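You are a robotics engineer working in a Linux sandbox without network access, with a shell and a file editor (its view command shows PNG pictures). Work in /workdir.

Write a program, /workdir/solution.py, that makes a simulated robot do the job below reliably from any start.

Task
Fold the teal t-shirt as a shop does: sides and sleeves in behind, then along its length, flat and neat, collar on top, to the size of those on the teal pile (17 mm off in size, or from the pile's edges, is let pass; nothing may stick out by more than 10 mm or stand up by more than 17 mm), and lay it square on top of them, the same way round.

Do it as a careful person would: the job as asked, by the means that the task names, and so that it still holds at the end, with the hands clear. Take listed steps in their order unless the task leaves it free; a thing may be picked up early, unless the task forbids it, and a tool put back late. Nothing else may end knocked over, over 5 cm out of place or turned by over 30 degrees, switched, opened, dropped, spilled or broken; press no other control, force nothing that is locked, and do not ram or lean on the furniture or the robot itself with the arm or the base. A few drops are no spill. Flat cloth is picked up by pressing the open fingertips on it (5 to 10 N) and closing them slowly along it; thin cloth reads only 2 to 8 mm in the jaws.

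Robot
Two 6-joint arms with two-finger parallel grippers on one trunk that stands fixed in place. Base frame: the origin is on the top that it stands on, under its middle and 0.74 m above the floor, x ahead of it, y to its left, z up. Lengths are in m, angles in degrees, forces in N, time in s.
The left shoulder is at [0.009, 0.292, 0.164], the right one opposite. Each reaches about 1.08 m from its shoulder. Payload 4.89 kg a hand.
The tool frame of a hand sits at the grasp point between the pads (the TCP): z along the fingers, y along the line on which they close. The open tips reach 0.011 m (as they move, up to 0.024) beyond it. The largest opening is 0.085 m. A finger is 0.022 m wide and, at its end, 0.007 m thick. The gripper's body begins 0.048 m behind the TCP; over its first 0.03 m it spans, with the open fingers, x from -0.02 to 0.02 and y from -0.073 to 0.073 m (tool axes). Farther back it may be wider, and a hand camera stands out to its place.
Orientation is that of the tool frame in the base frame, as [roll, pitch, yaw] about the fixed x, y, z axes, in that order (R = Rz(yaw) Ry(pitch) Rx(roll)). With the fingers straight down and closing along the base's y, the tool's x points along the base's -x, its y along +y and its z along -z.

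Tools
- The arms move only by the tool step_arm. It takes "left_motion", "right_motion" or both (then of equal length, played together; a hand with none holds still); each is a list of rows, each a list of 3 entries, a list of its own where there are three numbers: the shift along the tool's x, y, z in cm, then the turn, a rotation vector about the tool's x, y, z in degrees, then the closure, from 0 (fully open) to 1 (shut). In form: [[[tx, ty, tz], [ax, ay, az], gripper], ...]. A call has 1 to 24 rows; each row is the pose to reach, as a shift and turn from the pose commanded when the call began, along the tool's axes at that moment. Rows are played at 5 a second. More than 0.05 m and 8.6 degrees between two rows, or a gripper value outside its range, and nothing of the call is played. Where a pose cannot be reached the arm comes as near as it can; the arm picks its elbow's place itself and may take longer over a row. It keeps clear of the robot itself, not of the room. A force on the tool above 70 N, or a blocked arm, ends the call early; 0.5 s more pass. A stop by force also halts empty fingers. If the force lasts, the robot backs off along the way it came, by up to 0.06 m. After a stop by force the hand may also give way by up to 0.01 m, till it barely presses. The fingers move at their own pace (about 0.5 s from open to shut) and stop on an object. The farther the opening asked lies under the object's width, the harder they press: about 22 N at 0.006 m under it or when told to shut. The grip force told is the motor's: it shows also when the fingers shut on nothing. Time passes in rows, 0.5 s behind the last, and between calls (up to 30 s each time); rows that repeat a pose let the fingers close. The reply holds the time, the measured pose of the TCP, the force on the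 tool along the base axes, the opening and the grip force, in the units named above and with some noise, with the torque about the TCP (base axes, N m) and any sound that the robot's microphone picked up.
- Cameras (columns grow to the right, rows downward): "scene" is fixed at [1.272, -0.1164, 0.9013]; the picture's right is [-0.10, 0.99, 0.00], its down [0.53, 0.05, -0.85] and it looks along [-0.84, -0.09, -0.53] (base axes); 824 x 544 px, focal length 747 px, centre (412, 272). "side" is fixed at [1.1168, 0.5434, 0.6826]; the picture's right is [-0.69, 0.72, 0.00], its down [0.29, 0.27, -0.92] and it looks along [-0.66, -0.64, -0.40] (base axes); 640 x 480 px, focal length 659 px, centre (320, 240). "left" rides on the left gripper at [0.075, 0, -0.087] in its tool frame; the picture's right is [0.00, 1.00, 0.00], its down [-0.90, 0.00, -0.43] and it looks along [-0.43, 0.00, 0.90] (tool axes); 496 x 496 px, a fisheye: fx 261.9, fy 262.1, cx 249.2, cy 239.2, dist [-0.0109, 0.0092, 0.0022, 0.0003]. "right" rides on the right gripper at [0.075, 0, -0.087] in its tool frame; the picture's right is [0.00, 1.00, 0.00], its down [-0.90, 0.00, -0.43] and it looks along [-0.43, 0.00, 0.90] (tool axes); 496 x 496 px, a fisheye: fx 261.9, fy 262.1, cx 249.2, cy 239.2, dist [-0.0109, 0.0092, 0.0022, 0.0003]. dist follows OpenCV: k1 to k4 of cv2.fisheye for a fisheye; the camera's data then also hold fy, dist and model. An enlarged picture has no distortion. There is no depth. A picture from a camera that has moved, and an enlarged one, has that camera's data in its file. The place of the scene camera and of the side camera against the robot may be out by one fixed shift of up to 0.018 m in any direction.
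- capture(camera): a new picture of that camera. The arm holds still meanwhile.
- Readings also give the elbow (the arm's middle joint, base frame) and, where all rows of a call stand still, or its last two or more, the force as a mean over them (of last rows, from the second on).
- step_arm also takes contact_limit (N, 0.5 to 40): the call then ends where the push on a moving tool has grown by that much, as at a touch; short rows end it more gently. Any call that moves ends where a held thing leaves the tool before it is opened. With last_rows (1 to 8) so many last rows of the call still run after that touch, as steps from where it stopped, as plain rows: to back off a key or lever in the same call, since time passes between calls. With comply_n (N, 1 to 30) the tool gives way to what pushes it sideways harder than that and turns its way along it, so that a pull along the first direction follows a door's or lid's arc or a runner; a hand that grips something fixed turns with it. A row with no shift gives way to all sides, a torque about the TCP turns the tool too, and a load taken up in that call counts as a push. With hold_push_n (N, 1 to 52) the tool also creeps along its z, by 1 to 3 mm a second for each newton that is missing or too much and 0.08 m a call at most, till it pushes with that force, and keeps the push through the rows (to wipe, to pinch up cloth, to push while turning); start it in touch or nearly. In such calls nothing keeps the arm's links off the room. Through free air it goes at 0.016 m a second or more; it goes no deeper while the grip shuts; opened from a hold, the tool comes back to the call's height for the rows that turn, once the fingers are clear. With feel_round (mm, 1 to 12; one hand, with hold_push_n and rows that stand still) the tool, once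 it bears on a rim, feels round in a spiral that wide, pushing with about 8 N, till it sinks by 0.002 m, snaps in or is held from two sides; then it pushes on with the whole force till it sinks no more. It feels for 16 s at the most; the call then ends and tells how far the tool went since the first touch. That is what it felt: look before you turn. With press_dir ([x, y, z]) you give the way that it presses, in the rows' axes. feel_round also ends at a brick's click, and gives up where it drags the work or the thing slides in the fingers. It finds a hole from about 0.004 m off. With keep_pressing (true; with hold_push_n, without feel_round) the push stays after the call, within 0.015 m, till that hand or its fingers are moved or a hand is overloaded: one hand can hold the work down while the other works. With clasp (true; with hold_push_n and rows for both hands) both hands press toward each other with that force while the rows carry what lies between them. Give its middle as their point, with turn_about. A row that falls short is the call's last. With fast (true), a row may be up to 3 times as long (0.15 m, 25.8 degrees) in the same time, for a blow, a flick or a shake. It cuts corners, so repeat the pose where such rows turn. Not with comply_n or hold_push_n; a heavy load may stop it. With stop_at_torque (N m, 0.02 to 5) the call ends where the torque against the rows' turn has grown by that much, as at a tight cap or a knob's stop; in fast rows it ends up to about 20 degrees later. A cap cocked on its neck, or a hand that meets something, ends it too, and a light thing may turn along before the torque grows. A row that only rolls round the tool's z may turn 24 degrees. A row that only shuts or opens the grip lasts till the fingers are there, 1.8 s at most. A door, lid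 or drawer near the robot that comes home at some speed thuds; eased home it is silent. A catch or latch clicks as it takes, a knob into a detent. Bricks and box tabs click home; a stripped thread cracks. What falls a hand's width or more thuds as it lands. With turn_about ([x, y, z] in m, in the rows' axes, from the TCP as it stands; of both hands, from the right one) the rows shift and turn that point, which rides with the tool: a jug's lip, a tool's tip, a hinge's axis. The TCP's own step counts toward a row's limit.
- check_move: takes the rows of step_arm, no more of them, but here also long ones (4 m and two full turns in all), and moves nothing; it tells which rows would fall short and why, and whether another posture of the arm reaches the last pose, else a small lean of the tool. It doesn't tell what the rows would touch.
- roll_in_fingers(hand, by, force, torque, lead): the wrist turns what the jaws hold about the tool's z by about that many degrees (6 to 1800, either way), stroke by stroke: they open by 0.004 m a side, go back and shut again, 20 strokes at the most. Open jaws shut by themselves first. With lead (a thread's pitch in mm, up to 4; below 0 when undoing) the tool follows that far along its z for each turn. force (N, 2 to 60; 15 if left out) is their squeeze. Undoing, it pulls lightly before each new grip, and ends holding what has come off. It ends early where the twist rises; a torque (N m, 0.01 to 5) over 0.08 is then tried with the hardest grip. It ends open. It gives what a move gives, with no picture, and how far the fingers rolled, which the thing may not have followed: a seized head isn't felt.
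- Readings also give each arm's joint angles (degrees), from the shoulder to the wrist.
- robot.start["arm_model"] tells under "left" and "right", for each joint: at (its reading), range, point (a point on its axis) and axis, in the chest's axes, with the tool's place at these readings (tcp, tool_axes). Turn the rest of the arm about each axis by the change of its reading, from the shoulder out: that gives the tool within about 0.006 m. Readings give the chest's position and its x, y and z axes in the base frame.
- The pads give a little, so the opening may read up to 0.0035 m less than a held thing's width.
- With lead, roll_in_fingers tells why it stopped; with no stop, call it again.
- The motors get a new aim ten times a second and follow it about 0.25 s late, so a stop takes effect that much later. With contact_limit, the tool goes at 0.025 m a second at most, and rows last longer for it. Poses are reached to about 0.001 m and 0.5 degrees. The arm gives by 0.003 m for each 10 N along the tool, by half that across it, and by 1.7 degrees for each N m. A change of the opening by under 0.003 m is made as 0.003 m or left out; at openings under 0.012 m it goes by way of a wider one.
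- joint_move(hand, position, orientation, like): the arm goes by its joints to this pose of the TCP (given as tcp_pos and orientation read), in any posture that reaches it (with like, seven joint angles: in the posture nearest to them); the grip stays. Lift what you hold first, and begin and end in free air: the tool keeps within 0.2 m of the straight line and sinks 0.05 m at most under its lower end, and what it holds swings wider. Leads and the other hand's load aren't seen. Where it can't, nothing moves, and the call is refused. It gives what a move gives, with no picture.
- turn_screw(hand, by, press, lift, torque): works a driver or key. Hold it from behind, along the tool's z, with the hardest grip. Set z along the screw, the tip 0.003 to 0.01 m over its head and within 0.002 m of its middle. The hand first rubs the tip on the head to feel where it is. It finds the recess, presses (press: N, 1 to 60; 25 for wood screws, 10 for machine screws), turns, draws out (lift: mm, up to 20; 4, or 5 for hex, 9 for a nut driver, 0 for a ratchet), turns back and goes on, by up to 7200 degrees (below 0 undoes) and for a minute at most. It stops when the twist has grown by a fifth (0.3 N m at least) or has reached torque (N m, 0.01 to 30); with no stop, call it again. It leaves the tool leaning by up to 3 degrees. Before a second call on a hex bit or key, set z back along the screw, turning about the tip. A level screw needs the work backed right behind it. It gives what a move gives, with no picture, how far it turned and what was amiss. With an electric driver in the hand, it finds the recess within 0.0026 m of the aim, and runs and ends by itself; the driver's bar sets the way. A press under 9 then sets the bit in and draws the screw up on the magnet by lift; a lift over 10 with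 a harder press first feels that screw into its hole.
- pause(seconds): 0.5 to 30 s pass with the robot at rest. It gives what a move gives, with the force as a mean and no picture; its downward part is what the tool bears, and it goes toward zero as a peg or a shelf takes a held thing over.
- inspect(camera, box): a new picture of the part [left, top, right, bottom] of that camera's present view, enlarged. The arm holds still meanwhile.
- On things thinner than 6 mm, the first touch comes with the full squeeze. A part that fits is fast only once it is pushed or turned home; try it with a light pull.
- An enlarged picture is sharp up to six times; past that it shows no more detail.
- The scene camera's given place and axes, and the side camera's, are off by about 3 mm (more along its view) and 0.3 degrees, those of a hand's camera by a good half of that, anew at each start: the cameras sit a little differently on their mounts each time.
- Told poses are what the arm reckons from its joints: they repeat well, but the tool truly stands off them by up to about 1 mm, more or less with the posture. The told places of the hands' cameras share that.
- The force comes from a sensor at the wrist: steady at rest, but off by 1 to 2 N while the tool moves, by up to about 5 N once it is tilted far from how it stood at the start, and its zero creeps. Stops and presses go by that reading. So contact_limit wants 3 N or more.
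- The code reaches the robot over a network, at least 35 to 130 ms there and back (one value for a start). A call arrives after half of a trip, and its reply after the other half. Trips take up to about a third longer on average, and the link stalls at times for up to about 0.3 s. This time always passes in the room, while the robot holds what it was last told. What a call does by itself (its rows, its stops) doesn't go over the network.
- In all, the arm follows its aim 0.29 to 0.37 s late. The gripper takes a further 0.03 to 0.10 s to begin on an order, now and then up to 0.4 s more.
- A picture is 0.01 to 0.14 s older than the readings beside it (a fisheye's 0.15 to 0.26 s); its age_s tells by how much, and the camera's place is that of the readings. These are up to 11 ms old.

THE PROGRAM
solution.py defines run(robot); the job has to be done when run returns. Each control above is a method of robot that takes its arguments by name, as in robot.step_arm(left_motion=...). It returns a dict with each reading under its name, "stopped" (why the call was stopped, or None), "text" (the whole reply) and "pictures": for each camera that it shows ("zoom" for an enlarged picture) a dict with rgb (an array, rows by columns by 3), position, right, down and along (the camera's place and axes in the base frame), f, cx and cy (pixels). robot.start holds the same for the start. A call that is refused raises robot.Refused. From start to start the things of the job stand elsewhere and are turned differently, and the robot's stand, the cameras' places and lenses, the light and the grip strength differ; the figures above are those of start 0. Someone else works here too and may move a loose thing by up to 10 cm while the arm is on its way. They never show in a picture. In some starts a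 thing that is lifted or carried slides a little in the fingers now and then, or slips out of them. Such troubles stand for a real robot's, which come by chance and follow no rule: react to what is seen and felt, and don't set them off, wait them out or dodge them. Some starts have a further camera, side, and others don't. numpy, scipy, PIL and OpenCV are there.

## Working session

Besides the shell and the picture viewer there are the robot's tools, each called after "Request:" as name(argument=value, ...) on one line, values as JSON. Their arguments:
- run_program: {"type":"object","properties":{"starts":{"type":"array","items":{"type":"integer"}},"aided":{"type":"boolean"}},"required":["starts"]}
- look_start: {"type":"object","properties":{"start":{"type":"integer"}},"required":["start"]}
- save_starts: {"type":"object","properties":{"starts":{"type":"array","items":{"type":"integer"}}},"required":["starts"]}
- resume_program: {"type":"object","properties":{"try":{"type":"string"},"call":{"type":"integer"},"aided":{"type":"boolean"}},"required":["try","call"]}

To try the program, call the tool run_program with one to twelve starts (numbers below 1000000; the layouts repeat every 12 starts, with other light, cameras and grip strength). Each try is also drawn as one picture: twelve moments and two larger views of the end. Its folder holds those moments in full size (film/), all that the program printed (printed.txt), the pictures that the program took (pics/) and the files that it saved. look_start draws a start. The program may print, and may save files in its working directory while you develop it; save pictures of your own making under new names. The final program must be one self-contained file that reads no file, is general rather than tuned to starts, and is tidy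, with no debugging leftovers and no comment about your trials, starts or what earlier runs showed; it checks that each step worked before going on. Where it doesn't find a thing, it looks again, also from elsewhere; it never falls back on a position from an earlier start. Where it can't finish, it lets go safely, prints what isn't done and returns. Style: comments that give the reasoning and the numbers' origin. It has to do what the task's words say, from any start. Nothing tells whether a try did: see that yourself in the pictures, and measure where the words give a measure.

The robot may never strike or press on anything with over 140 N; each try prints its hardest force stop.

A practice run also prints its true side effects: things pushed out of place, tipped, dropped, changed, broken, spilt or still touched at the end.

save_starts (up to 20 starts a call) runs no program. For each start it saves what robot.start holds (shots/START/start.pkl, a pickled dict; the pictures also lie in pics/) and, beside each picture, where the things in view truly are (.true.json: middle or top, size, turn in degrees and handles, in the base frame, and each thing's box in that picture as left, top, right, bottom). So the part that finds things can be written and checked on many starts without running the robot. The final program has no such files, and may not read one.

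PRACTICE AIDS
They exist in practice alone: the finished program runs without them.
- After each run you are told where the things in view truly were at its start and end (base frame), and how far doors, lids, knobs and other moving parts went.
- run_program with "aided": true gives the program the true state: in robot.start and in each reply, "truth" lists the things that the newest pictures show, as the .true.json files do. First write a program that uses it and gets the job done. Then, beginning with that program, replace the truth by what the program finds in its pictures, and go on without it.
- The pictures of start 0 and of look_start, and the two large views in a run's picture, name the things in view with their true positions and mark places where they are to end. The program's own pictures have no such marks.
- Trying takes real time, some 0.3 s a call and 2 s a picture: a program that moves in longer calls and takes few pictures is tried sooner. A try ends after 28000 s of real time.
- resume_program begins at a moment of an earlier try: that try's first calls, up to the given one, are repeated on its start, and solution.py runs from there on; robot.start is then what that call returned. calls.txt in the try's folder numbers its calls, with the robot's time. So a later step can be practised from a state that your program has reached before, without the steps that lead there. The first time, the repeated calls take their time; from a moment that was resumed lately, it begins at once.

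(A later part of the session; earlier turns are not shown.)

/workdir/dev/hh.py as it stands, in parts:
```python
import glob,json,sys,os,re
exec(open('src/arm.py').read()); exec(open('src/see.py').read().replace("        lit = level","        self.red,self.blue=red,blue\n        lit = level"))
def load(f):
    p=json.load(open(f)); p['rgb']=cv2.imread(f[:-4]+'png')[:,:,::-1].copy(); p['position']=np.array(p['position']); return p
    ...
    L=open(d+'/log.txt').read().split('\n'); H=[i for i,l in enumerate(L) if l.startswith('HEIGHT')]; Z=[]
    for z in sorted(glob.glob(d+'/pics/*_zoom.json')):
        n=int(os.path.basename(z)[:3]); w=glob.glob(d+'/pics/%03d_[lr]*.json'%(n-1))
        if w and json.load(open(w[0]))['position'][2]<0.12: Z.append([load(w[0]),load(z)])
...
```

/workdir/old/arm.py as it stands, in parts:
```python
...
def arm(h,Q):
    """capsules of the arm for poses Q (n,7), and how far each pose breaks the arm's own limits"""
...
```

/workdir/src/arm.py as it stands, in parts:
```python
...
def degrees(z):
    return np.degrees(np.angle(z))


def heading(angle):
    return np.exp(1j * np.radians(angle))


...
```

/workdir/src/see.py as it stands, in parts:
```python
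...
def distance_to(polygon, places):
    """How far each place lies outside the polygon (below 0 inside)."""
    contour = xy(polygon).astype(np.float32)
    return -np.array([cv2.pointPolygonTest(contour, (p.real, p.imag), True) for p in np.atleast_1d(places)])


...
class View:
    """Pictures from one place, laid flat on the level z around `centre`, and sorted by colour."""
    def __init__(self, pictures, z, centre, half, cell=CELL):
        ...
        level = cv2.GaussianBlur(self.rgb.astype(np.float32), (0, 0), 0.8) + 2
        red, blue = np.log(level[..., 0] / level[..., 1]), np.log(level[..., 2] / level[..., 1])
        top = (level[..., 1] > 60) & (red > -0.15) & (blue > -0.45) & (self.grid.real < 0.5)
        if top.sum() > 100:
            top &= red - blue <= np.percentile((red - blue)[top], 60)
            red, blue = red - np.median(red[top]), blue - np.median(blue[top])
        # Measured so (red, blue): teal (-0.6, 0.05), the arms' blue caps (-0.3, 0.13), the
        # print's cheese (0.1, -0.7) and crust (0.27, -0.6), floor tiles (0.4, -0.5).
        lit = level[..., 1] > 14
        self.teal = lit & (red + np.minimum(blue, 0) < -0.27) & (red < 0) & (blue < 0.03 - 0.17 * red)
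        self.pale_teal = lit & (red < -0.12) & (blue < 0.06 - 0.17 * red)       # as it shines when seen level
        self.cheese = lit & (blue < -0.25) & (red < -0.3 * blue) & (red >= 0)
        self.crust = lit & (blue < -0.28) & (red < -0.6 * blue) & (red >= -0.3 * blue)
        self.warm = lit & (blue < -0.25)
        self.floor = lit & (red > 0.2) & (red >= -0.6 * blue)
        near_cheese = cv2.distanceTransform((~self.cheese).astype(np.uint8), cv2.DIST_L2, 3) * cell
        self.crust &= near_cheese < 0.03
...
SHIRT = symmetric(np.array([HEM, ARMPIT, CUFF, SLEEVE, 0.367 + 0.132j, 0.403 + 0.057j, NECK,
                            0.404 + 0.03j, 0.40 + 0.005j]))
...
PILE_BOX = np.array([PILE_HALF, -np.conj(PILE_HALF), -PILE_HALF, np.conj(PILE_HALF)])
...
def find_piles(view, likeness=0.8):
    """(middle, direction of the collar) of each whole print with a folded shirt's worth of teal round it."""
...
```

View /workdir/tmp/a.png

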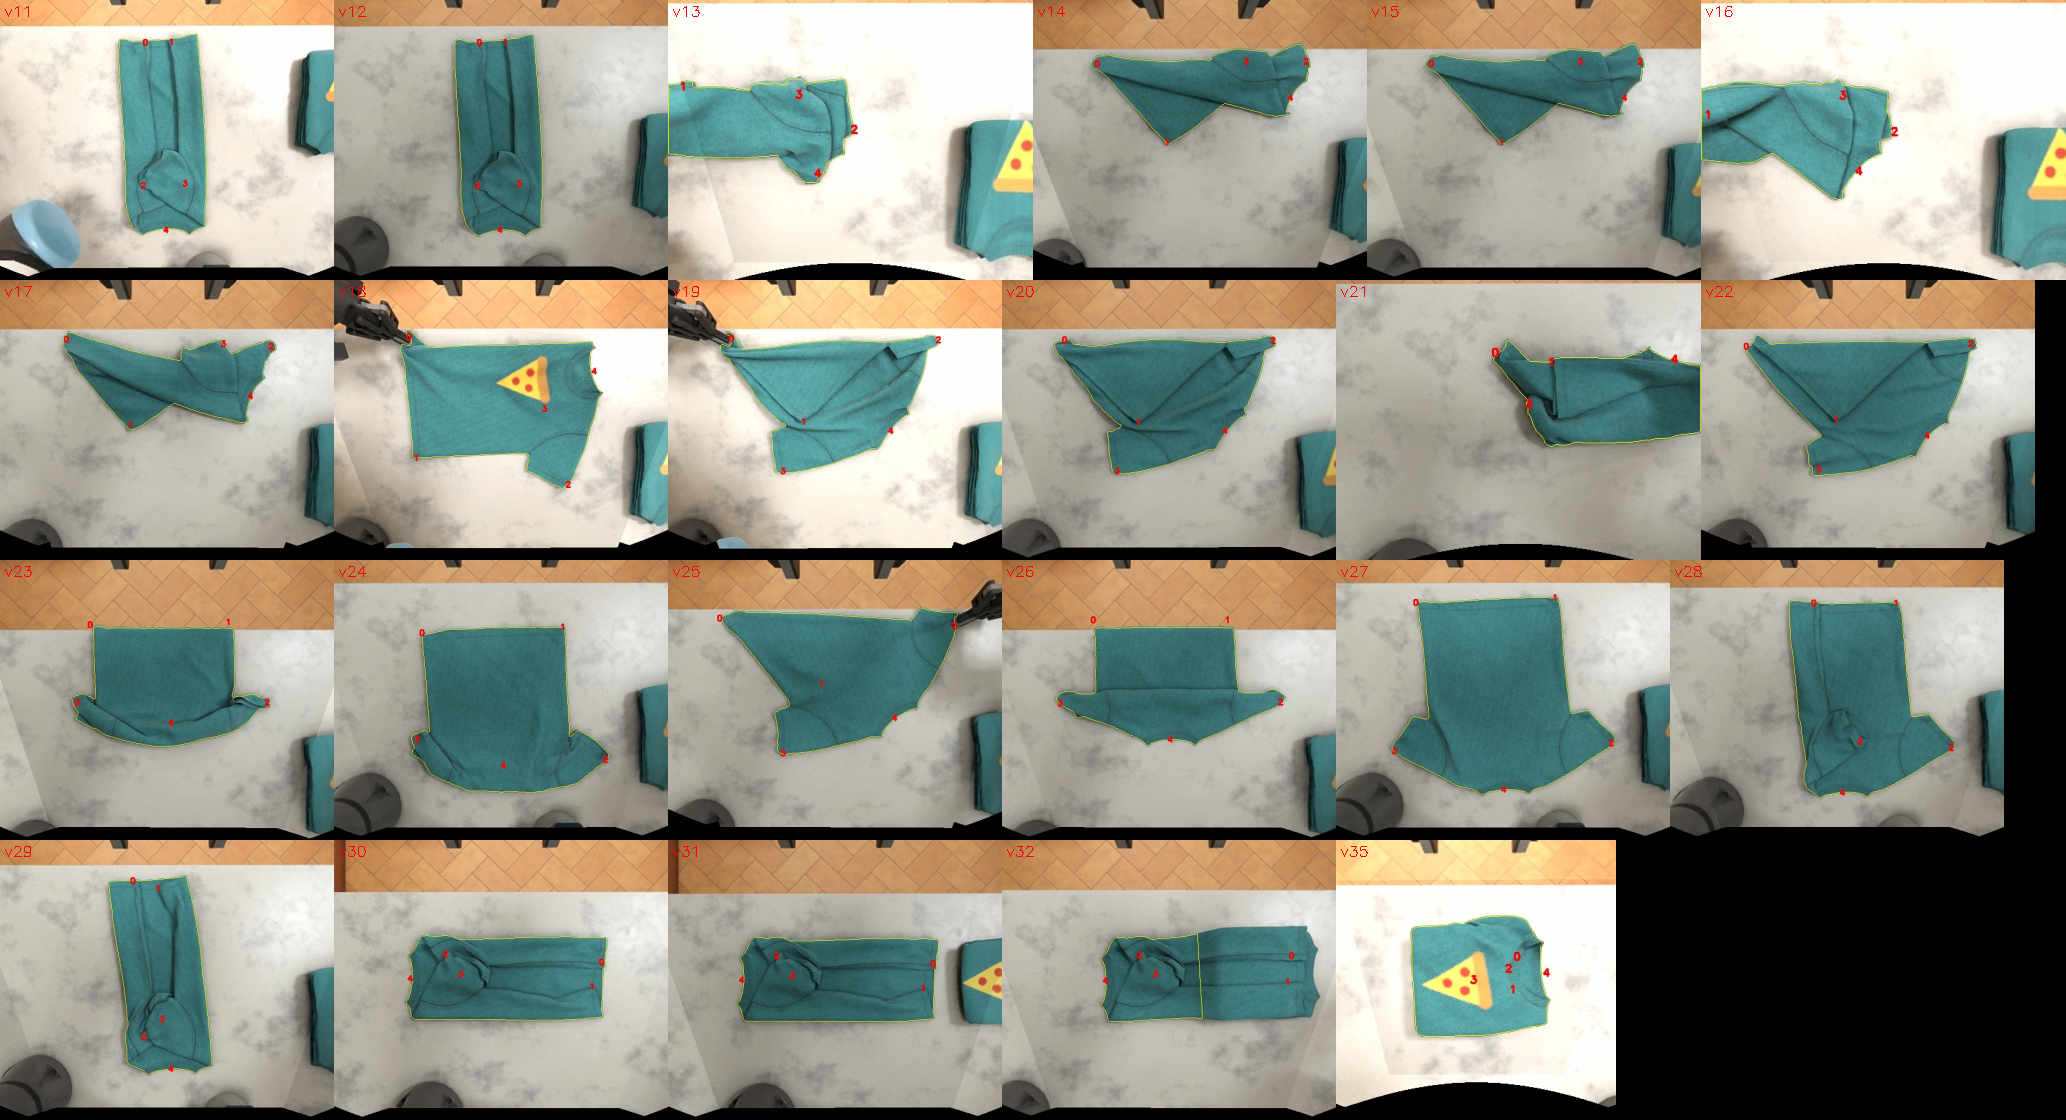

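```bash
cd /workdir && grep -n -B14 "TROUBLE the hem half" runs/035_start30/log.txt | cut -c1-230; echo; grep -n -B9 -A2 "TROUBLE stopped" runs/035_start30/log.txt | cut -c1-230; echo;  grep -n -B8 -A3 "TROUBLE stopped" runs/035_start33/log.txt | cut -c1-230; echo; grep -n -B14 -A3 "TROUBLE stopped" runs/035_start35/log.txt | cut -c1-260
```

```text
193-  step 1 t 286.0 real 1214  err 0.002 (l (0.435 0.059 0.029) [0.0, 0.3, 1.1] 0.0313) (r (0.294 0.048 0.029) [0.3, 1.0, 0.9] 0.0313) top (0.030)
194-  step 1 t 286.9 real 1219  err 0.003 (l (0.436 0.059 0.027) [-0.9, 0.4, 4.2] 0.0313) (r (0.294 0.048 0.028) [-0.5, -0.4, 4.1] 0.0313) top (0.030)
195-  step 1 t 287.9 real 1224  err 0.004 (l (0.436 0.058 0.026) [-2.1, 0.4, 8.3] 0.0317) (r (0.294 0.048 0.027) [-1.1, 0.1, 7.5] 0.0313) top (0.030)
196-  step 5 t 289.6 real 1235  err 0.005 (l (0.436 0.074 0.027) [-0.3, -1.7, 6.8] 0.0032) (r (0.295 0.063 0.028) [-0.7, -2.5, 9.9] 0.0032) top (0.030)
197-pinched ((left 0.003 6.200) (right 0.003 8.700))
198-  step 11 t 292.6 real 1254  err 0.001 (l (0.432 -0.043 0.242) [0.2, 0.5, 0.1] 0.0032) (r (0.291 -0.055 0.242) [0.4, -0.5, 0.3] 0.0032) top (0.236)
199-  step 11 t 295.5 real 1273  err 0.001 (l (0.435 -0.170 0.074) [0.2, 0.1, 0.5] 0.0032) (r (0.293 -0.182 0.075) [0.1, 1.0, 1.4] 0.0032) top (0.069)
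200-  step 4 t 297.0 real 1284  err 0.001 (l (0.436 -0.208 0.135) [-0.2, -0.2, -0.1] 0.0392) (r (0.295 -0.220 0.134) [0.2, 0.6, 0.3] 0.0392) top (0.116)
201-  step 24 t 302.6 real 1298  err 0.001 (l (0.438 0.047 0.379) [0.4, 0.2, 0.0] 0.0392) (r (0.411 -0.481 0.313) [0.0, 0.1, 0.4] 0.0392) top (0.062)
202-  step 3 t 303.9 real 1299  err 0.001 (l (0.439 0.087 0.405) [-0.7, -0.1, -0.3] 0.0392) (r (0.420 -0.500 0.324) [0.3, 1.0, 0.1] 0.0392) top (0.062)
203-TRUTH view 14 t 303.9 ((0.367 -0.229 0.058) (0.328 -0.245 0.054) (0.393 0.062 0.027) (0.310 0.088 0.005)) (0.310 0.164 0.002) top 0.062 open 0.480 rect (0.392 0.147)
204-pile 0.363-0.114j -88.8 (((0.361 -0.124 0.031) -87.0))
205-EDGES foot 0.377-0.233j 97.1 sides -83/92 -89/89 -86/86 -73/84 ends 243/369 246/410 251/402 256/411 259/405
206-beyond 0.180 0.902 -0.179-0.019j 5.834
207:TROUBLE the hem half does not lie right on the pile 303.9

670-  step 22 t 1018.3 real 3904  err 0.001 (l (0.424 0.215 0.042) [0.9, -1.0, -0.1] 0.0364) (r (0.286 0.218 0.043) [0.4, -0.1, 0.4] 0.0374) top (0.069)
671-  step 1 t 1019.2 real 3908  err 0.002 (l (0.424 0.215 0.028) [0.2, -0.8, 0.3] 0.0364) (r (0.286 0.218 0.030) [-0.1, 0.5, -0.3] 0.0374) top (0.069)
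672-  step 1 t 1020.1 real 3913  err 0.002 (l (0.424 0.215 0.027) [-1.0, -1.3, 5.0] 0.0364) (r (0.286 0.218 0.027) [-0.8, 1.6, 1.0] 0.0374) top (0.069)
673-  step 1 t 1021.1 real 3919  err 0.004 (l (0.424 0.215 0.027) [-2.7, -1.5, 8.8] 0.0367) (r (0.286 0.218 0.026) [-0.5, 1.0, 6.2] 0.0374) top (0.069)
674-  step 5 t 1023.5 real 3934  err 0.006 (l (0.431 0.198 0.028) [-0.6, 0.8, 3.7] 0.0036) (r (0.287 0.201 0.028) [0.0, 3.2, 8.9] 0.0050) top (0.069)
675-pinched ((left 0.004 3.800) (right 0.005 8.500))
676-reach 0.188 (0.006 -0.006)
677-  step 5 t 1024.9 real 3942 stopped in row 4 (left hand): the held thing left the tool; the commanded pose is now the measured one err 0.036 (l (0.434 0.172 0.088) [0.3, -0.5, 0.3] 0.0000) (r (0.287 0.173 0.090) [0.5, 0.8, -1.
678-TEXT ()
679:TROUBLE stopped in row 4 (left hand): the held thing left the tool; the commanded pose is now the measured one 1024.9
680-TRUTH shot 50 top 0.079
681-  step 4 t 1027.0 real 3953  err 0.000 (l (0.433 0.172 0.184) [0.4, -0.1, -0.5] 0.0400) top (0.079)

551-  step 15 t 844.0 real 3380  err 0.002 (r (0.479 -0.170 0.403) [0.5, -0.7, -0.2] 0.0400) (l (0.420 0.500 0.325) [0.5, -0.2, 0.1] 0.0400) top (0.029)
552-TRUTH view 41 t 844.0 ((0.553 0.001 0.011) (0.561 -0.304 0.012) (0.394 -0.419 0.017) (0.392 0.062 0.001)) (0.311 -0.175 0.004) top 0.029 open 0.570 rect (0.211 0.309)
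553-  step 17 t 848.8 real 3387  err 0.003 (l (0.323 -0.092 0.040) [0.1, 0.1, 0.5] 0.0281) (r (0.312 -0.249 0.038) [0.5, -0.9, 0.1] 0.0281) top (0.029)
554-  step 1 t 850.0 real 3392  err 0.003 (l (0.324 -0.092 0.028) [-0.1, 1.5, 8.5] 0.0281) (r (0.313 -0.248 0.027) [0.4, -1.0, 7.9] 0.0284) top (0.029)
555-  step 5 t 851.8 real 3401  err 0.002 (l (0.338 -0.092 0.029) [-1.5, -0.2, 4.9] 0.0013) (r (0.327 -0.248 0.027) [-1.6, -0.3, 5.1] 0.0020) top (0.030)
556-pinched ((left 0.001 4.400) (right 0.002 5.000))
557-  step 10 t 853.7 real 3410 stopped in row 6 (left hand): the held thing left the tool; the commanded pose is now the measured one err 0.105 (l (0.219 -0.088 0.046) [0.3, 0.6, 0.2] 0.0000) (r (0.218 -0.246 0.045) [0.3, -1.8, 0
558-TEXT ()
559:TROUBLE stopped in row 6 (left hand): the held thing left the tool; the commanded pose is now the measured one 853.7
560-  step 4 t 855.3 real 3413  err 0.000 (l (0.219 -0.088 0.183) [-0.4, 0.3, 0.0] 0.0400) (r (0.220 -0.244 0.182) [-0.6, -1.4, -0.2] 0.0400) top (0.030)
561-  step 18 t 859.7 real 3416  err 0.001 (l (0.297 0.215 0.324) [0.5, 0.0, -0.5] 0.0400) (r (0.420 -0.500 0.324) [0.0, -0.4, -0.6] 0.0400) top (0.030)
562-  step 2 t 861.1 real 3419  err 0.000 (l (0.295 0.223 0.324) [0.5, 0.1, -0.5] 0.0400) top (0.030)

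239-  step 9 t 370.7 real 1440  err 0.001 (l (0.410 0.225 0.404) [-0.5, 0.0, -0.2] 0.0399) (r (0.419 -0.500 0.325) [0.0, -0.2, 0.3] 0.0399) top (0.090)
240-TRUTH view 17 t 370.7 ((0.349 0.213 0.001) (0.300 0.224 0.001) (0.345 0.239 0.035) (0.320 0.215 0.060)) (0.316 0.182 0.004) top 0.090 open 0.180 rect (0.165 0.133)
241-lie 0.076 44.3 False True ((0.000 0.000) (0.000 0.000) (0.000 0.000)) 0.204
242-  step 1 t 372.5 real 1444  err 0.001 (r (0.420 -0.500 0.325) [0.0, -0.1, -0.1] 0.0399) top (0.090)
243-  step 13 t 376.1 real 1451  err 0.001 (l (0.225 0.183 0.041) [-0.6, 0.6, 0.3] 0.0300) top (0.088)
244-  step 1 t 377.1 real 1460  err 0.001 (l (0.225 0.183 0.027) [-0.5, 0.2, 0.6] 0.0300) top (0.088)
245-  step 1 t 378.1 real 1468  err 0.003 (l (0.225 0.183 0.026) [-1.6, 1.0, 6.4] 0.0303) top (0.088)
246-  step 5 t 379.9 real 1482  err 0.003 (l (0.239 0.188 0.026) [-1.4, -0.2, 4.9] 0.0000) top (0.085)
247-pinched ((left 0.000 4.600))
248-  step 3 t 381.3 real 1490  err 0.001 (l (0.228 0.184 0.039) [-0.8, 0.0, 0.4] 0.0381) top (0.078)
249-  step 1 t 382.3 real 1496  err 0.001 (l (0.229 0.184 0.025) [-0.6, 0.5, 0.3] 0.0381) top (0.078)
250-  step 1 t 383.3 real 1501  err 0.002 (l (0.229 0.184 0.024) [-1.0, 1.5, 5.5] 0.0381) top (0.078)
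251-  step 5 t 385.1 real 1511 stopped in row 5 (left hand): the force on the tool passed its limit at 70 N (the readings are from after the stop); the commanded pose is now the measured one err 0.008 (l (0.240 0.188 0.025) [-0.7, 0.5, 1.3] 0.0000) top (0.078)
252-TEXT ()
253:TROUBLE stopped in row 5 (left hand): the force on the tool passed its limit at 70 N (the readings are from after the stop); the commanded pose is now the measured one 385.1
254-  step 5 t 386.9 real 1524  err 0.001 (l (0.241 0.187 0.183) [-0.7, 0.5, -0.3] 0.0399) (r (0.420 -0.500 0.325) [0.5, -0.3, 0.0] 0.0399) top (0.077)
255-  step 11 t 389.9 real 1528  err 0.002 (r (0.458 -0.351 0.325) [-0.4, -0.5, 0.5] 0.0399) (l (0.420 0.500 0.323) [-0.7, 0.5, -0.4] 0.0399) top (0.077)
256-  step 2 t 391.6 real 1532  err 0.001 (r (0.459 -0.342 0.325) [-0.5, -0.6, 0.0] 0.0399) top (0.077)
```

```bash
cd /workdir && for n in 25 32 35 26; do echo == $n; grep -E "^pile|TROUBLE|^TRUTH view|^lie" runs/035_start$n/log.txt | sed 's/^TRUTH view \([0-9]*\) t \([0-9.]*\).*/v\1/; s/^lie.*/lie/' | cut -c1-100 | tr '\n' ' ' | sed 's/pile /\npile /g; s/TROUBLE/\nTROUBLE/g'; echo; done; grep -n "295.5 s\|297.0 s" runs/035_start30/calls.txt
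```

```text
== 25
v1 lie v2 v3 v4 v5 v6 lie v7 v8 v9 lie v10 v11 
pile 0.370-0.344j 177.9 (((0.371 -0.338 0.031) 177.0) ((0.364 -0.328 0.010) 178.0)) v12 
pile 0.370-0.342j 177.8 (((0.371 -0.338 0.031) 177.0) ((0.364 -0.328 0.010) 178.0)) 
pile 0.363-0.123j -86.0 (((0.363 -0.120 0.031) -87.0) ((0.358 -0.130 0.010) -86.0)) 
pile 0.365-0.119j -89.6 (((0.365 -0.116 0.031) 270.0) ((0.357 -0.124 0.010) -90.0)) v13 v14 
pile 0.365-0.119j -89.6 (((0.365 -0.117 0.031) 269.0)) 
TROUBLE INJECTED hem 315.5 
pile 0.365-0.133j -90.5 (((0.365 -0.130 0.031) 269.0) ((0.356 -0.137 0.010) 269.0)) 
pile 0.374-0.344j 174.2 (((0.375 -0.339 0.031) 173.0) ((0.369 -0.325 0.010) 174.0)) v17 lie 
TROUBLE the fingers did not get hold of the cloth 384.1 
pile 0.374-0.344j 174.2 (((0.375 -0.339 0.031) 173.0) ((0.369 -0.325 0.010) 174.0)) v18 lie v19 v20 v21 v22 lie v23 v24 v25 v26 lie v27 v28 
pile 0.372-0.352j 173.1 (((0.373 -0.346 0.031) 172.0) ((0.367 -0.331 0.010) 173.0)) v29 
pile 0.372-0.351j 173.1 (((0.373 -0.346 0.031) 172.0) ((0.367 -0.331 0.010) 173.0)) 
pile 0.361-0.125j -85.4 (((0.361 -0.122 0.031) -86.0) ((0.355 -0.133 0.010) -86.0)) 
pile 0.364-0.122j -89.5 (((0.363 -0.118 0.031) 270.0) ((0.354 -0.127 0.010) -90.0)) v30 v31 
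pile 0.364-0.122j -89.5 (((0.364 -0.119 0.031) 269.0)) v34 
pile 0.364-0.122j -89.5 (((0.364 -0.119 0.031) 269.0) ((0.354 -0.127 0.010) 270.0)) v35 
pile 0.377-0.355j 169.0 (((0.377 -0.350 0.031) 169.0) ((0.372 -0.332 0.010) 169.0)) 
pile 0.377-0.355j 169.0 (((0.377 -0.350 0.031) 169.0) ((0.372 -0.332 0.010) 169.0)) v36 
pile 0.372-0.352j 172.6 (((0.373 -0.347 0.031) 172.0) ((0.367 -0.331 0.010) 172.0)) 
pile 0.372-0.352j 172.6 (((0.373 -0.347 0.031) 172.0) ((0.367 -0.331 0.010) 172.0)) 
== 32
v1 lie v2 v3 v4 v5 v6 lie v7 v8 v9 lie v10 v11 
pile 0.374-0.339j 171.9 (((0.376 -0.338 0.031) 171.0) ((0.367 -0.327 0.010) 169.0)) v12 
pile 0.374-0.338j 171.8 (((0.376 -0.338 0.031) 171.0) ((0.367 -0.327 0.010) 169.0)) 
pile 0.362-0.118j -86.8 (((0.362 -0.119 0.031) -87.0) ((0.362 -0.131 0.010) -89.0)) v13 
TROUBLE INJECTED held 294.6 
pile 0.362-0.117j -86.9 (((0.362 -0.119 0.031) -87.0) ((0.362 -0.131 0.010) -89.0)) 
pile 0.372-0.336j 167.6 (((0.374 -0.335 0.031) 167.0) ((0.366 -0.327 0.010) 165.0)) 
pile 0.374-0.337j 171.4 (((0.376 -0.337 0.031) 171.0) ((0.367 -0.327 0.010) 169.0)) v14 lie v15 v16 
TROUBLE no sleeve came to lie flat 382.2 
pile 0.375-0.337j 171.5 (((0.376 -0.337 0.031) 171.0) ((0.367 -0.327 0.010) 169.0)) v17 lie v18 v19 
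TROUBLE no sleeve came to lie flat 438.0 
pile 0.375-0.337j 171.4 (((0.376 -0.337 0.031) 171.0) ((0.367 -0.327 0.010) 169.0)) v20 lie v21 v22 v23 v24 lie v25 v26 v27 lie v28 v29 
TROUBLE the sides are not folded in neatly 651.2 
pile 0.371-0.353j 169.6 (((0.373 -0.353 0.031) 169.0) ((0.366 -0.336 0.010) 168.0)) v30 lie v31 v32 v33 v34 lie v35 v36 
pile 0.371-0.356j 169.4 (((0.372 -0.355 0.031) 169.0) ((0.365 -0.337 0.010) 168.0)) v37 
pile 0.371-0.355j 169.4 (((0.372 -0.355 0.031) 169.0) ((0.365 -0.337 0.010) 168.0)) 
pile 0.359-0.117j -85.5 (((0.359 -0.119 0.031) -86.0) ((0.351 -0.132 0.010) -87.0)) 
pile 0.359-0.119j -89.9 (((0.359 -0.121 0.031) 270.0) ((0.347 -0.130 0.010) 268.0)) v38 v39 
pile 0.359-0.119j -89.9 (((0.359 -0.123 0.031) 270.0)) v42 
pile 0.359-0.119j -89.9 (((0.359 -0.123 0.031) 270.0) ((0.347 -0.133 0.010) 268.0)) v43 
pile 0.369-0.352j 164.9 (((0.370 -0.352 0.031) 165.0) ((0.365 -0.336 0.010) 164.0)) 
pile 0.369-0.352j 164.9 (((0.370 -0.352 0.031) 165.0) ((0.365 -0.336 0.010) 164.0)) v44 
pile 0.371-0.354j 168.0 (((0.371 -0.354 0.031) 167.0) ((0.365 -0.337 0.010) 166.0)) 
pile 0.371-0.354j 168.0 (((0.371 -0.354 0.031) 167.0) ((0.365 -0.337 0.010) 166.0)) 
== 35
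v1 lie v2 v3 v4 v5 v6 lie v7 v8 
pile 0.378-0.343j 170.3 (((0.380 -0.338 0.031) 170.0) ((0.370 -0.336 0.010) 167.0)) v9 
pile 0.378-0.342j 170.2 (((0.380 -0.338 0.031) 170.0) ((0.370 -0.336 0.010) 167.0)) 
pile 0.360-0.128j -85.7 (((0.360 -0.125 0.031) -86.0) ((0.367 -0.137 0.010) -89.0)) 
pile 0.363-0.125j -89.6 (((0.362 -0.122 0.031) 270.0) ((0.365 -0.132 0.010) 267.0)) v10 v11 
pile 0.363-0.125j -89.6 (((0.363 -0.126 0.031) 270.0)) v14 
pile 0.363-0.125j -89.6 (((0.363 -0.126 0.031) 270.0) ((0.366 -0.136 0.010) 267.0)) 
TROUBLE the shirt does not lie square on the 
pile 307.6 
pile 0.365-0.135j -89.8 (((0.364 -0.133 0.031) 270.0) ((0.367 -0.143 0.010) 267.0)) 
pile 0.380-0.344j 166.2 (((0.382 -0.340 0.031) 166.0) ((0.373 -0.340 0.010) 163.0)) 
pile 0.379-0.342j 169.6 (((0.380 -0.338 0.031) 169.0) ((0.371 -0.336 0.010) 166.0)) v17 lie 
TROUBLE stopped in row 5 (left hand): the force on the tool passed its limit at 70 N (the readings a 
pile 0.379-0.342j 169.6 (((0.380 -0.338 0.031) 169.0) ((0.371 -0.336 0.010) 166.0)) v18 lie v19 v20 v21 v22 v23 v24 v25 lie v26 v27 
pile 0.377-0.354j 168.6 (((0.378 -0.349 0.031) 168.0) ((0.370 -0.342 0.010) 166.0)) v28 
pile 0.377-0.353j 168.6 (((0.378 -0.349 0.031) 168.0) ((0.370 -0.342 0.010) 166.0)) 
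pile 0.361-0.126j -86.5 (((0.361 -0.124 0.031) -87.0) ((0.361 -0.136 0.010) -89.0)) v29 v30 
pile 0.361-0.126j -86.5 (((0.361 -0.126 0.031) -88.0) ((0.361 -0.137 0.010) -90.0)) v33 
pile 0.361-0.126j -86.5 (((0.361 -0.126 0.031) -88.0) ((0.361 -0.137 0.010) -90.0)) v34 
pile 0.381-0.355j 169.1 (((0.384 -0.354 0.031) 171.0) ((0.375 -0.345 0.010) 169.0)) 
pile 0.381-0.355j 169.1 (((0.384 -0.354 0.031) 171.0) ((0.375 -0.345 0.010) 169.0)) 
== 26
v1 lie v2 v3 v4 v5 v6 lie v7 v8 v9 lie v10 v11 
pile 0.304-0.376j 179.3 (((0.303 -0.372 0.031) 179.0) ((0.293 -0.372 0.010) 177.0)) v12 
pile 0.304-0.372j 179.2 (((0.303 -0.372 0.031) 179.0) ((0.293 -0.372 0.010) 177.0)) 
pile 0.367-0.123j -88.1 (((0.364 -0.123 0.031) -89.0) ((0.367 -0.134 0.010) -90.0)) v13 v14 
pile 0.367-0.123j -88.1 (((0.364 -0.127 0.031) -90.0)) v17 
pile 0.367-0.123j -88.1 (((0.364 -0.127 0.031) -90.0) ((0.366 -0.137 0.010) 269.0)) v18 
pile 0.307-0.370j 175.2 (((0.303 -0.368 0.031) 174.0) ((0.294 -0.364 0.010) 172.0)) 
TROUBLE INJECTED recheck 369.9 
pile 0.292-0.370j 174.1 (((0.291 -0.367 0.031) 174.0) ((0.282 -0.363 0.010) 172.0)) 
pile 0.303-0.370j 178.4 (((0.302 -0.369 0.031) 178.0) ((0.292 -0.369 0.010) 177.0)) v21 lie v22 v23 
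TROUBLE no sleeve came to lie flat 465.1 
pile 0.303-0.370j 178.5 (((0.302 -0.369 0.031) 178.0) ((0.292 -0.369 0.010) 177.0)) v24 lie v25 v26 v27 v28 v29 v30 
TROUBLE no sleeve came to lie flat 628.4 
pile 0.302-0.371j 178.4 (((0.302 -0.369 0.031) 178.0) ((0.292 -0.369 0.010) 177.0)) v31 lie v32 v33 v34 v35 v36 lie v37 v38 v39 lie v40 v41 
pile 0.303-0.372j 178.4 (((0.302 -0.369 0.031) 178.0) ((0.292 -0.369 0.010) 177.0)) v42 
pile 0.303-0.369j 178.6 (((0.302 -0.369 0.031) 178.0) ((0.292 -0.369 0.010) 177.0)) 
pile 0.367-0.126j -89.0 (((0.364 -0.126 0.031) -89.0) ((0.366 -0.136 0.010) 269.0)) 
pile 0.361-0.120j -90.0 (((0.359 -0.119 0.031) 270.0) ((0.360 -0.130 0.010) 268.0)) v43 v44 
pile 0.361-0.120j -90.0 (((0.359 -0.122 0.031) 269.0)) v47 
pile 0.361-0.120j -90.0 (((0.359 -0.122 0.031) 269.0) ((0.359 -0.132 0.010) 268.0)) v48 
pile 0.304-0.367j 174.3 (((0.303 -0.365 0.031) 174.0) ((0.294 -0.360 0.010) 172.0)) 
pile 0.304-0.367j 174.3 (((0.303 -0.365 0.031) 174.0) ((0.294 -0.360 0.010) 172.0)) v49 
pile 0.305-0.367j 175.3 (((0.303 -0.365 0.031) 174.0) ((0.294 -0.360 0.010) 172.0)) 
pile 0.305-0.367j 175.3 (((0.303 -0.365 0.031) 174.0) ((0.294 -0.360 0.010) 172.0)) 
163:163 295.5 s step_arm
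164:164 297.0 s step_arm
```

```bash
cd /workdir && cat > dev/pm.py <<'EOF'
import glob,json,sys,os,re
exec(open('src/arm.py').read()); exec(open('src/see.py').read())
def load(f):
    p=json.load(open(f)); p['rgb']=cv2.imread(f[:-4]+'png')[:,:,::-1].copy(); p['position']=np.array(p['position']); return p
d=sys.argv[1]; T={l.split()[0]:l.split()[1] for l in open(d+'/calls.txt')}
for f in sorted(glob.glob(d+'/pics/*_[lr]*.json'))[:int(sys.argv[2])]:
    P=load(f); n=int(os.path.basename(f)[:3])
    print(os.path.basename(f),T.get(str(n)),[('%.3f%+.3f'%(m.real,m.imag),round(degrees(t))) for m,t in find_piles(View([P],0.039,0.35+0j,0.35+0.9j,0.002))])
EOF
python3 dev/pm.py runs/035_start25 18; grep "^  step" runs/035_start25/log.txt | awk '$4<235' | grep -E "r \(0\.[0-9]+ -0\.[12][0-9]+ 0\.0" | cut -c1-200 | sed 's/real [0-9]* //'
```

```text
000_left.json None []
000_right.json None [('0.380-0.306', -175)]
002_left.json 2.5 []
003_right.json 2.6 [('0.378-0.307', -174)]
006_right.json 6.0 [('0.377-0.303', -174)]
018_left.json 29.8 []
036_left.json 64.8 [('0.379-0.305', -174)]
055_right.json 104.7 [('0.380-0.304', -174)]
072_left.json 136.9 [('0.374-0.324', -178)]
083_left.json 156.0 [('0.374-0.322', -178)]
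101_left.json 196.9 [('0.375-0.324', -179)]
118_left.json 228.4 [('0.370-0.342', 178)]
129_left.json 248.2 [('0.369-0.341', 179)]
139_left.json 261.3 [('0.369-0.341', 178)]
149_right.json 275.8 [('0.371-0.345', 178)]
153_right.json 279.7 [('0.370-0.346', 178)]
162_left.json 289.8 []
165_right.json 297.7 [('0.369-0.342', 178)]
  step 13 t 44.6  err 0.001 (l (0.529 0.300 0.034) [-1.5, -1.2, -0.5] 0.0021) (r (0.529 -0.180 0.035) [-0.6, -0.1, 0.5] 0.0021) top (0.032)
  step 5 t 46.5  err 0.001 (l (0.529 0.340 0.095) [-1.4, -1.0, -1.2] 0.0199) (r (0.529 -0.220 0.095) [-0.3, -0.1, -0.6] 0.0199) top (0.029)
  step 13 t 72.1  err 0.001 (l (0.529 0.303 0.034) [-1.8, -1.5, -0.3] 0.0024) (r (0.530 -0.183 0.035) [-1.2, 0.4, 0.3] 0.0021) top (0.030)
  step 5 t 74.1  err 0.001 (r (0.529 -0.224 0.095) [0.0, -0.3, -0.6] 0.0199) top (0.031)
  step 19 t 99.2  err 0.001 (l (0.415 0.292 0.033) [-1.8, -1.7, -0.4] 0.0024) (r (0.415 -0.172 0.033) [-0.7, -0.6, 0.7] 0.0018) top (0.047)
  step 5 t 101.2  err 0.001 (l (0.415 0.332 0.093) [-1.8, -0.8, -0.5] 0.0203) (r (0.415 -0.212 0.093) [-0.6, -0.2, 0.1] 0.0196) top (0.046)
  step 13 t 126.3  err 0.001 (l (0.435 0.242 0.039) [0.0, 0.3, 0.4] 0.0301) (r (0.200 -0.160 0.040) [-0.4, 0.1, 0.1] 0.0304) top (0.034)
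  step 1 t 127.3  err 0.001 (l (0.435 0.242 0.026) [-1.0, 1.0, 3.3] 0.0304) (r (0.200 -0.160 0.026) [0.0, 0.6, 1.4] 0.0304) top (0.034)
  step 1 t 128.3  err 0.003 (l (0.436 0.242 0.026) [-1.7, 1.2, 7.4] 0.0304) (r (0.201 -0.160 0.026) [-1.4, 0.1, 7.9] 0.0308) top (0.034)
  step 5 t 130.6  err 0.003 (l (0.427 0.231 0.026) [0.6, 1.3, 8.3] 0.0018) (r (0.200 -0.144 0.027) [-0.5, -1.5, 6.7] 0.0024) top (0.034)
  step 13 t 144.2  err 0.001 (l (0.528 0.293 0.034) [-1.3, -1.2, 0.0] 0.0018) (r (0.529 -0.193 0.035) [-1.0, 0.2, -0.3] 0.0024) top (0.023)
  step 4 t 147.7  err 0.001 (r (0.525 -0.205 0.033) [0.9, 0.3, 0.2] 0.0024) top (0.023)
  step 19 t 173.2  err 0.000 (l (0.415 0.273 0.033) [-1.2, -0.9, 0.4] 0.0024) (r (0.415 -0.194 0.033) [-0.5, 0.0, 0.5] 0.0024) top (0.032)
  step 5 t 175.2  err 0.001 (l (0.415 0.313 0.092) [-1.4, -0.7, -0.9] 0.0203) (r (0.415 -0.234 0.093) [-0.8, -0.2, -0.3] 0.0203) top (0.032)
  step 12 t 219.6  err 0.001 (l (0.509 -0.103 0.039) [0.3, -0.2, 1.1] 0.0255) (r (0.223 -0.197 0.042) [-0.4, -0.2, 0.2] 0.0259) top (0.021)
  step 1 t 220.6  err 0.001 (l (0.509 -0.103 0.026) [-0.1, -0.5, 1.6] 0.0255) (r (0.224 -0.197 0.028) [-0.8, -0.3, 0.9] 0.0259) top (0.021)
  step 1 t 221.5  err 0.003 (l (0.509 -0.103 0.026) [-1.6, 0.0, 8.7] 0.0259) (r (0.225 -0.197 0.027) [-2.1, -0.3, 8.1] 0.0262) top (0.021)
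  step 5 t 223.3  err 0.003 (l (0.509 -0.090 0.026) [0.6, -2.0, 6.6] 0.0024) (r (0.224 -0.184 0.027) [0.3, -2.3, 7.4] 0.0021) top (0.021)
```

```bash
cd /workdir && cat > tmp/wy.py <<'EOF'
exec(open('src/arm.py').read()); exec(open('src/see.py').read())
P=[(0.38,-0.281,90),(0.381,-0.301,95),(0.304,-0.369,90),(0.363,-0.465,88),(0.252,0.621,-94),(0.315,-0.534,83),(0.277,-0.248,119),(0.264,0.654,-84),(0.377,-0.329,82),(0.214,0.226,-74),(0.284,-0.27,107),(0.38,-0.338,80)]
for n,(x,y,a) in enumerate(P):
    box=complex(x,y)+heading(a+90)*PILE_BOX; hem=0.525; out=[]
    for extra in (hem+0.24*np.array([1j,-1j]), (np.arange(0.4,0.54,0.03)[:,None]+0.25*np.array([1j,-1j])).ravel(),(np.arange(0.4,0.54,0.03)[:,None]+0.26*np.array([1j,-1j])).ravel()):
        room=np.r_[hem-SHIRT[::8],extra]
        out.append(next((round(v,2) for v in np.arange(0,0.2,0.01)*-np.sign(y) if distance_to(box,room+1j*v).min()>0.045),None))
    print(n,*out)
EOF
python3 tmp/wy.py; for n in 24 25 30 31 33; do grep -h "^bearings" runs/035_start$n/log.txt; done
```

```text
0 0.09 0.11 0.12
1 0.07 0.1 0.11
2 0.01 0.03 0.04
3 0.0 0.0 0.0
4 -0.0 -0.0 -0.0
5 0.0 0.0 0.0
6 0.13 0.13 0.13
7 -0.0 -0.0 -0.0
8 0.04 0.06 0.07
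9 -0.16 -0.16 -0.16
10 0.1 0.14 0.15
11 0.03 0.06 0.07
bearings (0.376-0.285j -1.000-0.010j) 0.558 0.178-0.105j 0.080
bearings (0.378-0.307j -0.995-0.096j) 0.556 0.214-0.081j 0.060
bearings (0.284-0.231j -0.870-0.494j) 0.506 0.179-0.072j 0.140
bearings (0.261+0.649j 0.992+0.123j) 0.560 0.307+0.299j -0.000
bearings (0.212+0.233j 0.960+0.279j) 0.560 0.233+0.020j -0.150
```

```bash
cd /workdir && cat > dev/pv.py <<'EOF'
import glob,json,sys,os,re
exec(open('src/arm.py').read()); exec(open('src/see.py').read().replace("        lit = level","        self.red,self.blue=red,blue\n        lit = level"))
def load(f):
    p=json.load(open(f)); p['rgb']=cv2.imread(f[:-4]+'png')[:,:,::-1].copy(); p['position']=np.array(p['position']); return p
d=sys.argv[1]; ims=[]; last=None
for z in sorted(glob.glob(d+'/pics/*_zoom.json')):
    n=int(os.path.basename(z)[:3]); w=glob.glob(d+'/pics/%03d_[lr]*.json'%(n-1))
    if not w: continue
    P=[load(w[0]),load(z)]; e=P[0]['position']; c=complex(*e[:2])
    if abs(e[2]-0.411)>0.01 or (last and abs(last-c)<0.01): continue
    last=c
    v=View(P,0.039,c,0.24+0.24j); F=find_piles(v); print(n,c,F)
    m=np.zeros_like(v.rgb); m[v.teal]=(120,120,0); m[v.cheese]=(0,255,255); m[v.crust]=(0,120,255); m[v.floor]=(0,0,120)
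    ims.append(np.vstack([v.rgb[:,:,::-1],m]))
    if len(ims)==5: break
cv2.imwrite('tmp/a.png',np.hstack(ims))
EOF
python3 dev/pv.py runs/035_start24
```

```text
24 (0.3344+0.1884j) []
164 (0.3814-0.2884j) []
167 (0.425-0.2882j) []
170 (0.381-0.3883j) []
173 (0.3807-0.1877j) []
```

View /workdir/tmp/a.png

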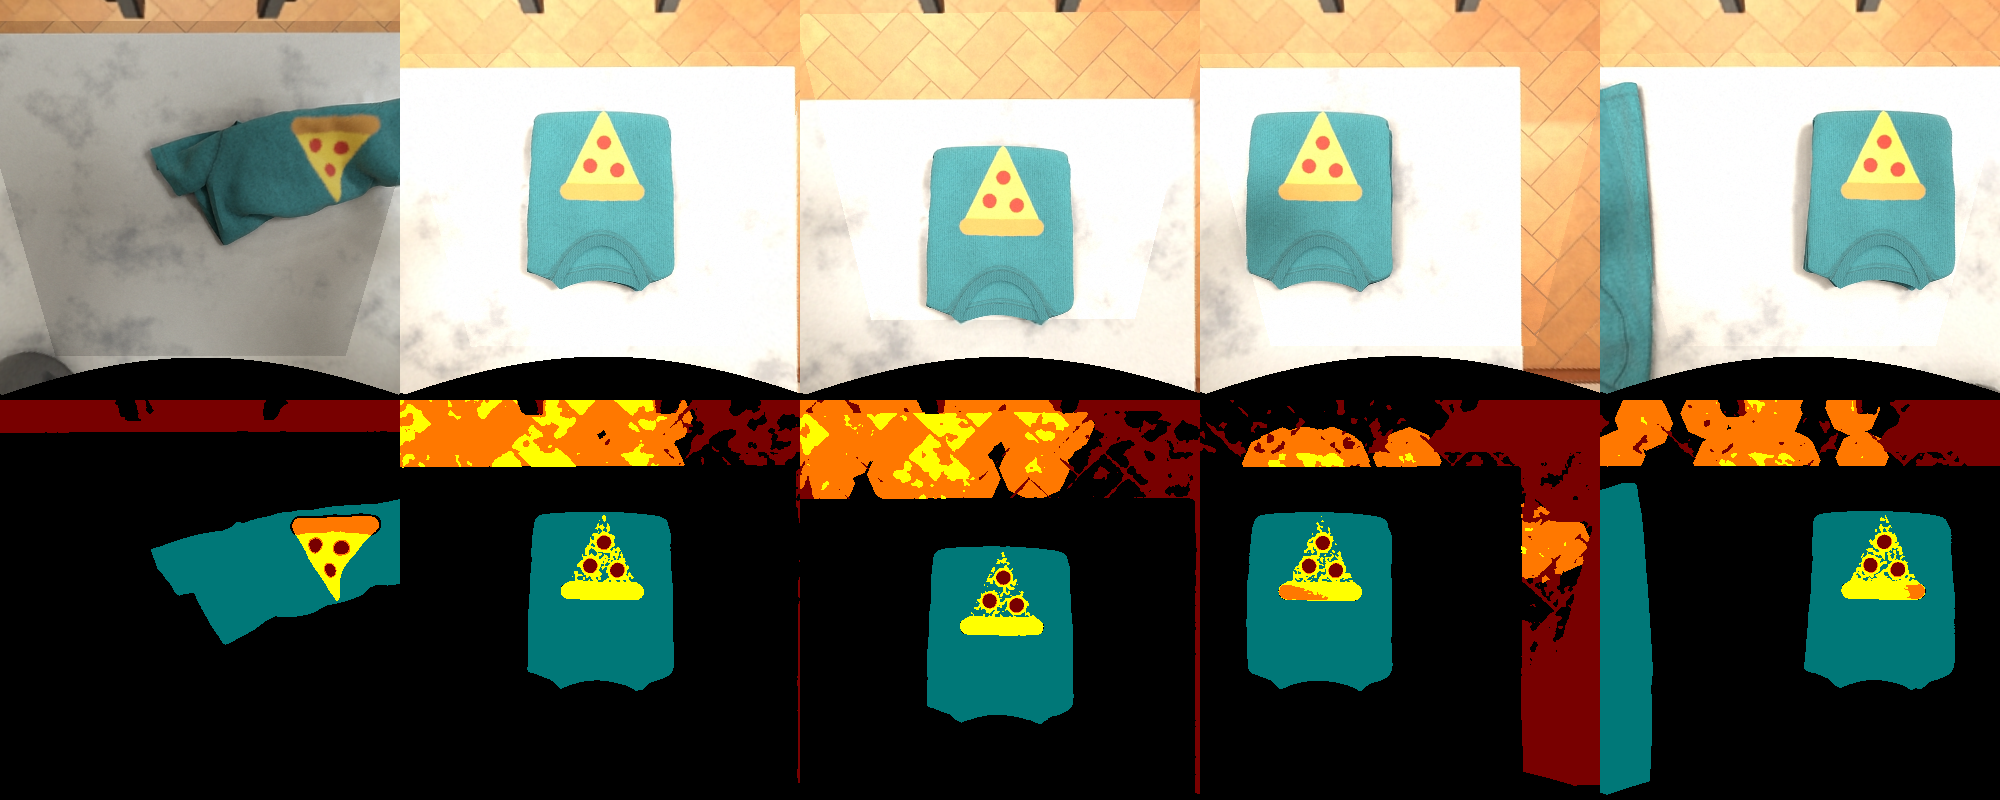

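Request:
save_starts(starts=[200,201,202,203,204,205,206,207,208,209,210,211,212,213,214,215,216,217,218,219])

```text
shots/200: start.pkl, pics/000_scene.true.json, pics/000_right.true.json, pics/000_left.true.json, pics/000_side.true.json
shots/201: start.pkl, pics/000_scene.true.json, pics/000_right.true.json, pics/000_left.true.json, pics/000_side.true.json
shots/202: start.pkl, pics/000_scene.true.json, pics/000_right.true.json, pics/000_left.true.json, pics/000_side.true.json
shots/203: start.pkl, pics/000_scene.true.json, pics/000_right.true.json, pics/000_left.true.json, pics/000_side.true.json
shots/204: start.pkl, pics/000_scene.true.json, pics/000_right.true.json, pics/000_left.true.json, pics/000_side.true.json
shots/205: start.pkl, pics/000_scene.true.json, pics/000_right.true.json, pics/000_left.true.json, pics/000_side.true.json
shots/206: start.pkl, pics/000_scene.true.json, pics/000_right.true.json, pics/000_left.true.json, pics/000_side.true.json
shots/207: start.pkl, pics/000_scene.true.json, pics/000_right.true.json, pics/000_left.true.json, pics/000_side.true.json
shots/208: start.pkl, pics/000_scene.true.json, pics/000_right.true.json, pics/000_left.true.json, pics/000_side.true.json
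shots/209: start.pkl, pics/000_scene.true.json, pics/000_right.true.json, pics/000_left.true.json, pics/000_side.true.json
shots/210: start.pkl, pics/000_scene.true.json, pics/000_right.true.json, pics/000_left.true.json, pics/000_side.true.json
shots/211: start.pkl, pics/000_scene.true.json, pics/000_right.true.json, pics/000_left.true.json, pics/000_side.true.json
shots/212: start.pkl, pics/000_scene.true.json, pics/000_right.true.json, pics/000_left.true.json, pics/000_side.true.json
shots/213: start.pkl, pics/000_scene.true.json, pics/000_right.true.json, pics/000_left.true.json, pics/000_side.true.json
shots/214: start.pkl, pics/000_scene.true.json, pics/000_right.true.json, pics/000_left.true.json, pics/000_side.true.json
shots/215: start.pkl, pics/000_scene.true.json, pics/000_right.true.json, pics/000_left.true.json, pics/000_side.true.json
shots/216: start.pkl, pics/000_scene.true.json, pics/000_right.true.json, pics/000_left.true.json, pics/000_side.true.json
shots/217: start.pkl, pics/000_scene.true.json, pics/000_right.true.json, pics/000_left.true.json, pics/000_side.true.json
shots/218: start.pkl, pics/000_scene.true.json, pics/000_right.true.json, pics/000_left.true.json, pics/000_side.true.json
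shots/219: start.pkl, pics/000_scene.true.json, pics/000_right.true.json, pics/000_left.true.json, pics/000_side.true.json
```

Request:
save_starts(starts=[220,221,222,223,224,225,226,227,228,229,230,231,232,233,234,235,236,237,238,239])

```text
shots/220: start.pkl, pics/000_scene.true.json, pics/000_right.true.json, pics/000_left.true.json, pics/000_side.true.json
shots/221: start.pkl, pics/000_scene.true.json, pics/000_right.true.json, pics/000_left.true.json, pics/000_side.true.json
shots/222: start.pkl, pics/000_scene.true.json, pics/000_right.true.json, pics/000_left.true.json, pics/000_side.true.json
shots/223: start.pkl, pics/000_scene.true.json, pics/000_right.true.json, pics/000_left.true.json, pics/000_side.true.json
shots/224: start.pkl, pics/000_scene.true.json, pics/000_right.true.json, pics/000_left.true.json, pics/000_side.true.json
shots/225: start.pkl, pics/000_scene.true.json, pics/000_right.true.json, pics/000_left.true.json, pics/000_side.true.json
shots/226: start.pkl, pics/000_scene.true.json, pics/000_right.true.json, pics/000_left.true.json, pics/000_side.true.json
shots/227: start.pkl, pics/000_scene.true.json, pics/000_right.true.json, pics/000_left.true.json, pics/000_side.true.json
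shots/228: start.pkl, pics/000_scene.true.json, pics/000_right.true.json, pics/000_left.true.json, pics/000_side.true.json
shots/229: start.pkl, pics/000_scene.true.json, pics/000_right.true.json, pics/000_left.true.json, pics/000_side.true.json
shots/230: start.pkl, pics/000_scene.true.json, pics/000_right.true.json, pics/000_left.true.json, pics/000_side.true.json
shots/231: start.pkl, pics/000_scene.true.json, pics/000_right.true.json, pics/000_left.true.json, pics/000_side.true.json
shots/232: start.pkl, pics/000_scene.true.json, pics/000_right.true.json, pics/000_left.true.json, pics/000_side.true.json
shots/233: start.pkl, pics/000_scene.true.json, pics/000_right.true.json, pics/000_left.true.json, pics/000_side.true.json
shots/234: start.pkl, pics/000_scene.true.json, pics/000_right.true.json, pics/000_left.true.json, pics/000_side.true.json
shots/235: start.pkl, pics/000_scene.true.json, pics/000_right.true.json, pics/000_left.true.json, pics/000_side.true.json
shots/236: start.pkl, pics/000_scene.true.json, pics/000_right.true.json, pics/000_left.true.json, pics/000_side.true.json
shots/237: start.pkl, pics/000_scene.true.json, pics/000_right.true.json, pics/000_left.true.json, pics/000_side.true.json
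shots/238: start.pkl, pics/000_scene.true.json, pics/000_right.true.json, pics/000_left.true.json, pics/000_side.true.json
shots/239: start.pkl, pics/000_scene.true.json, pics/000_right.true.json, pics/000_left.true.json, pics/000_side.true.json
```

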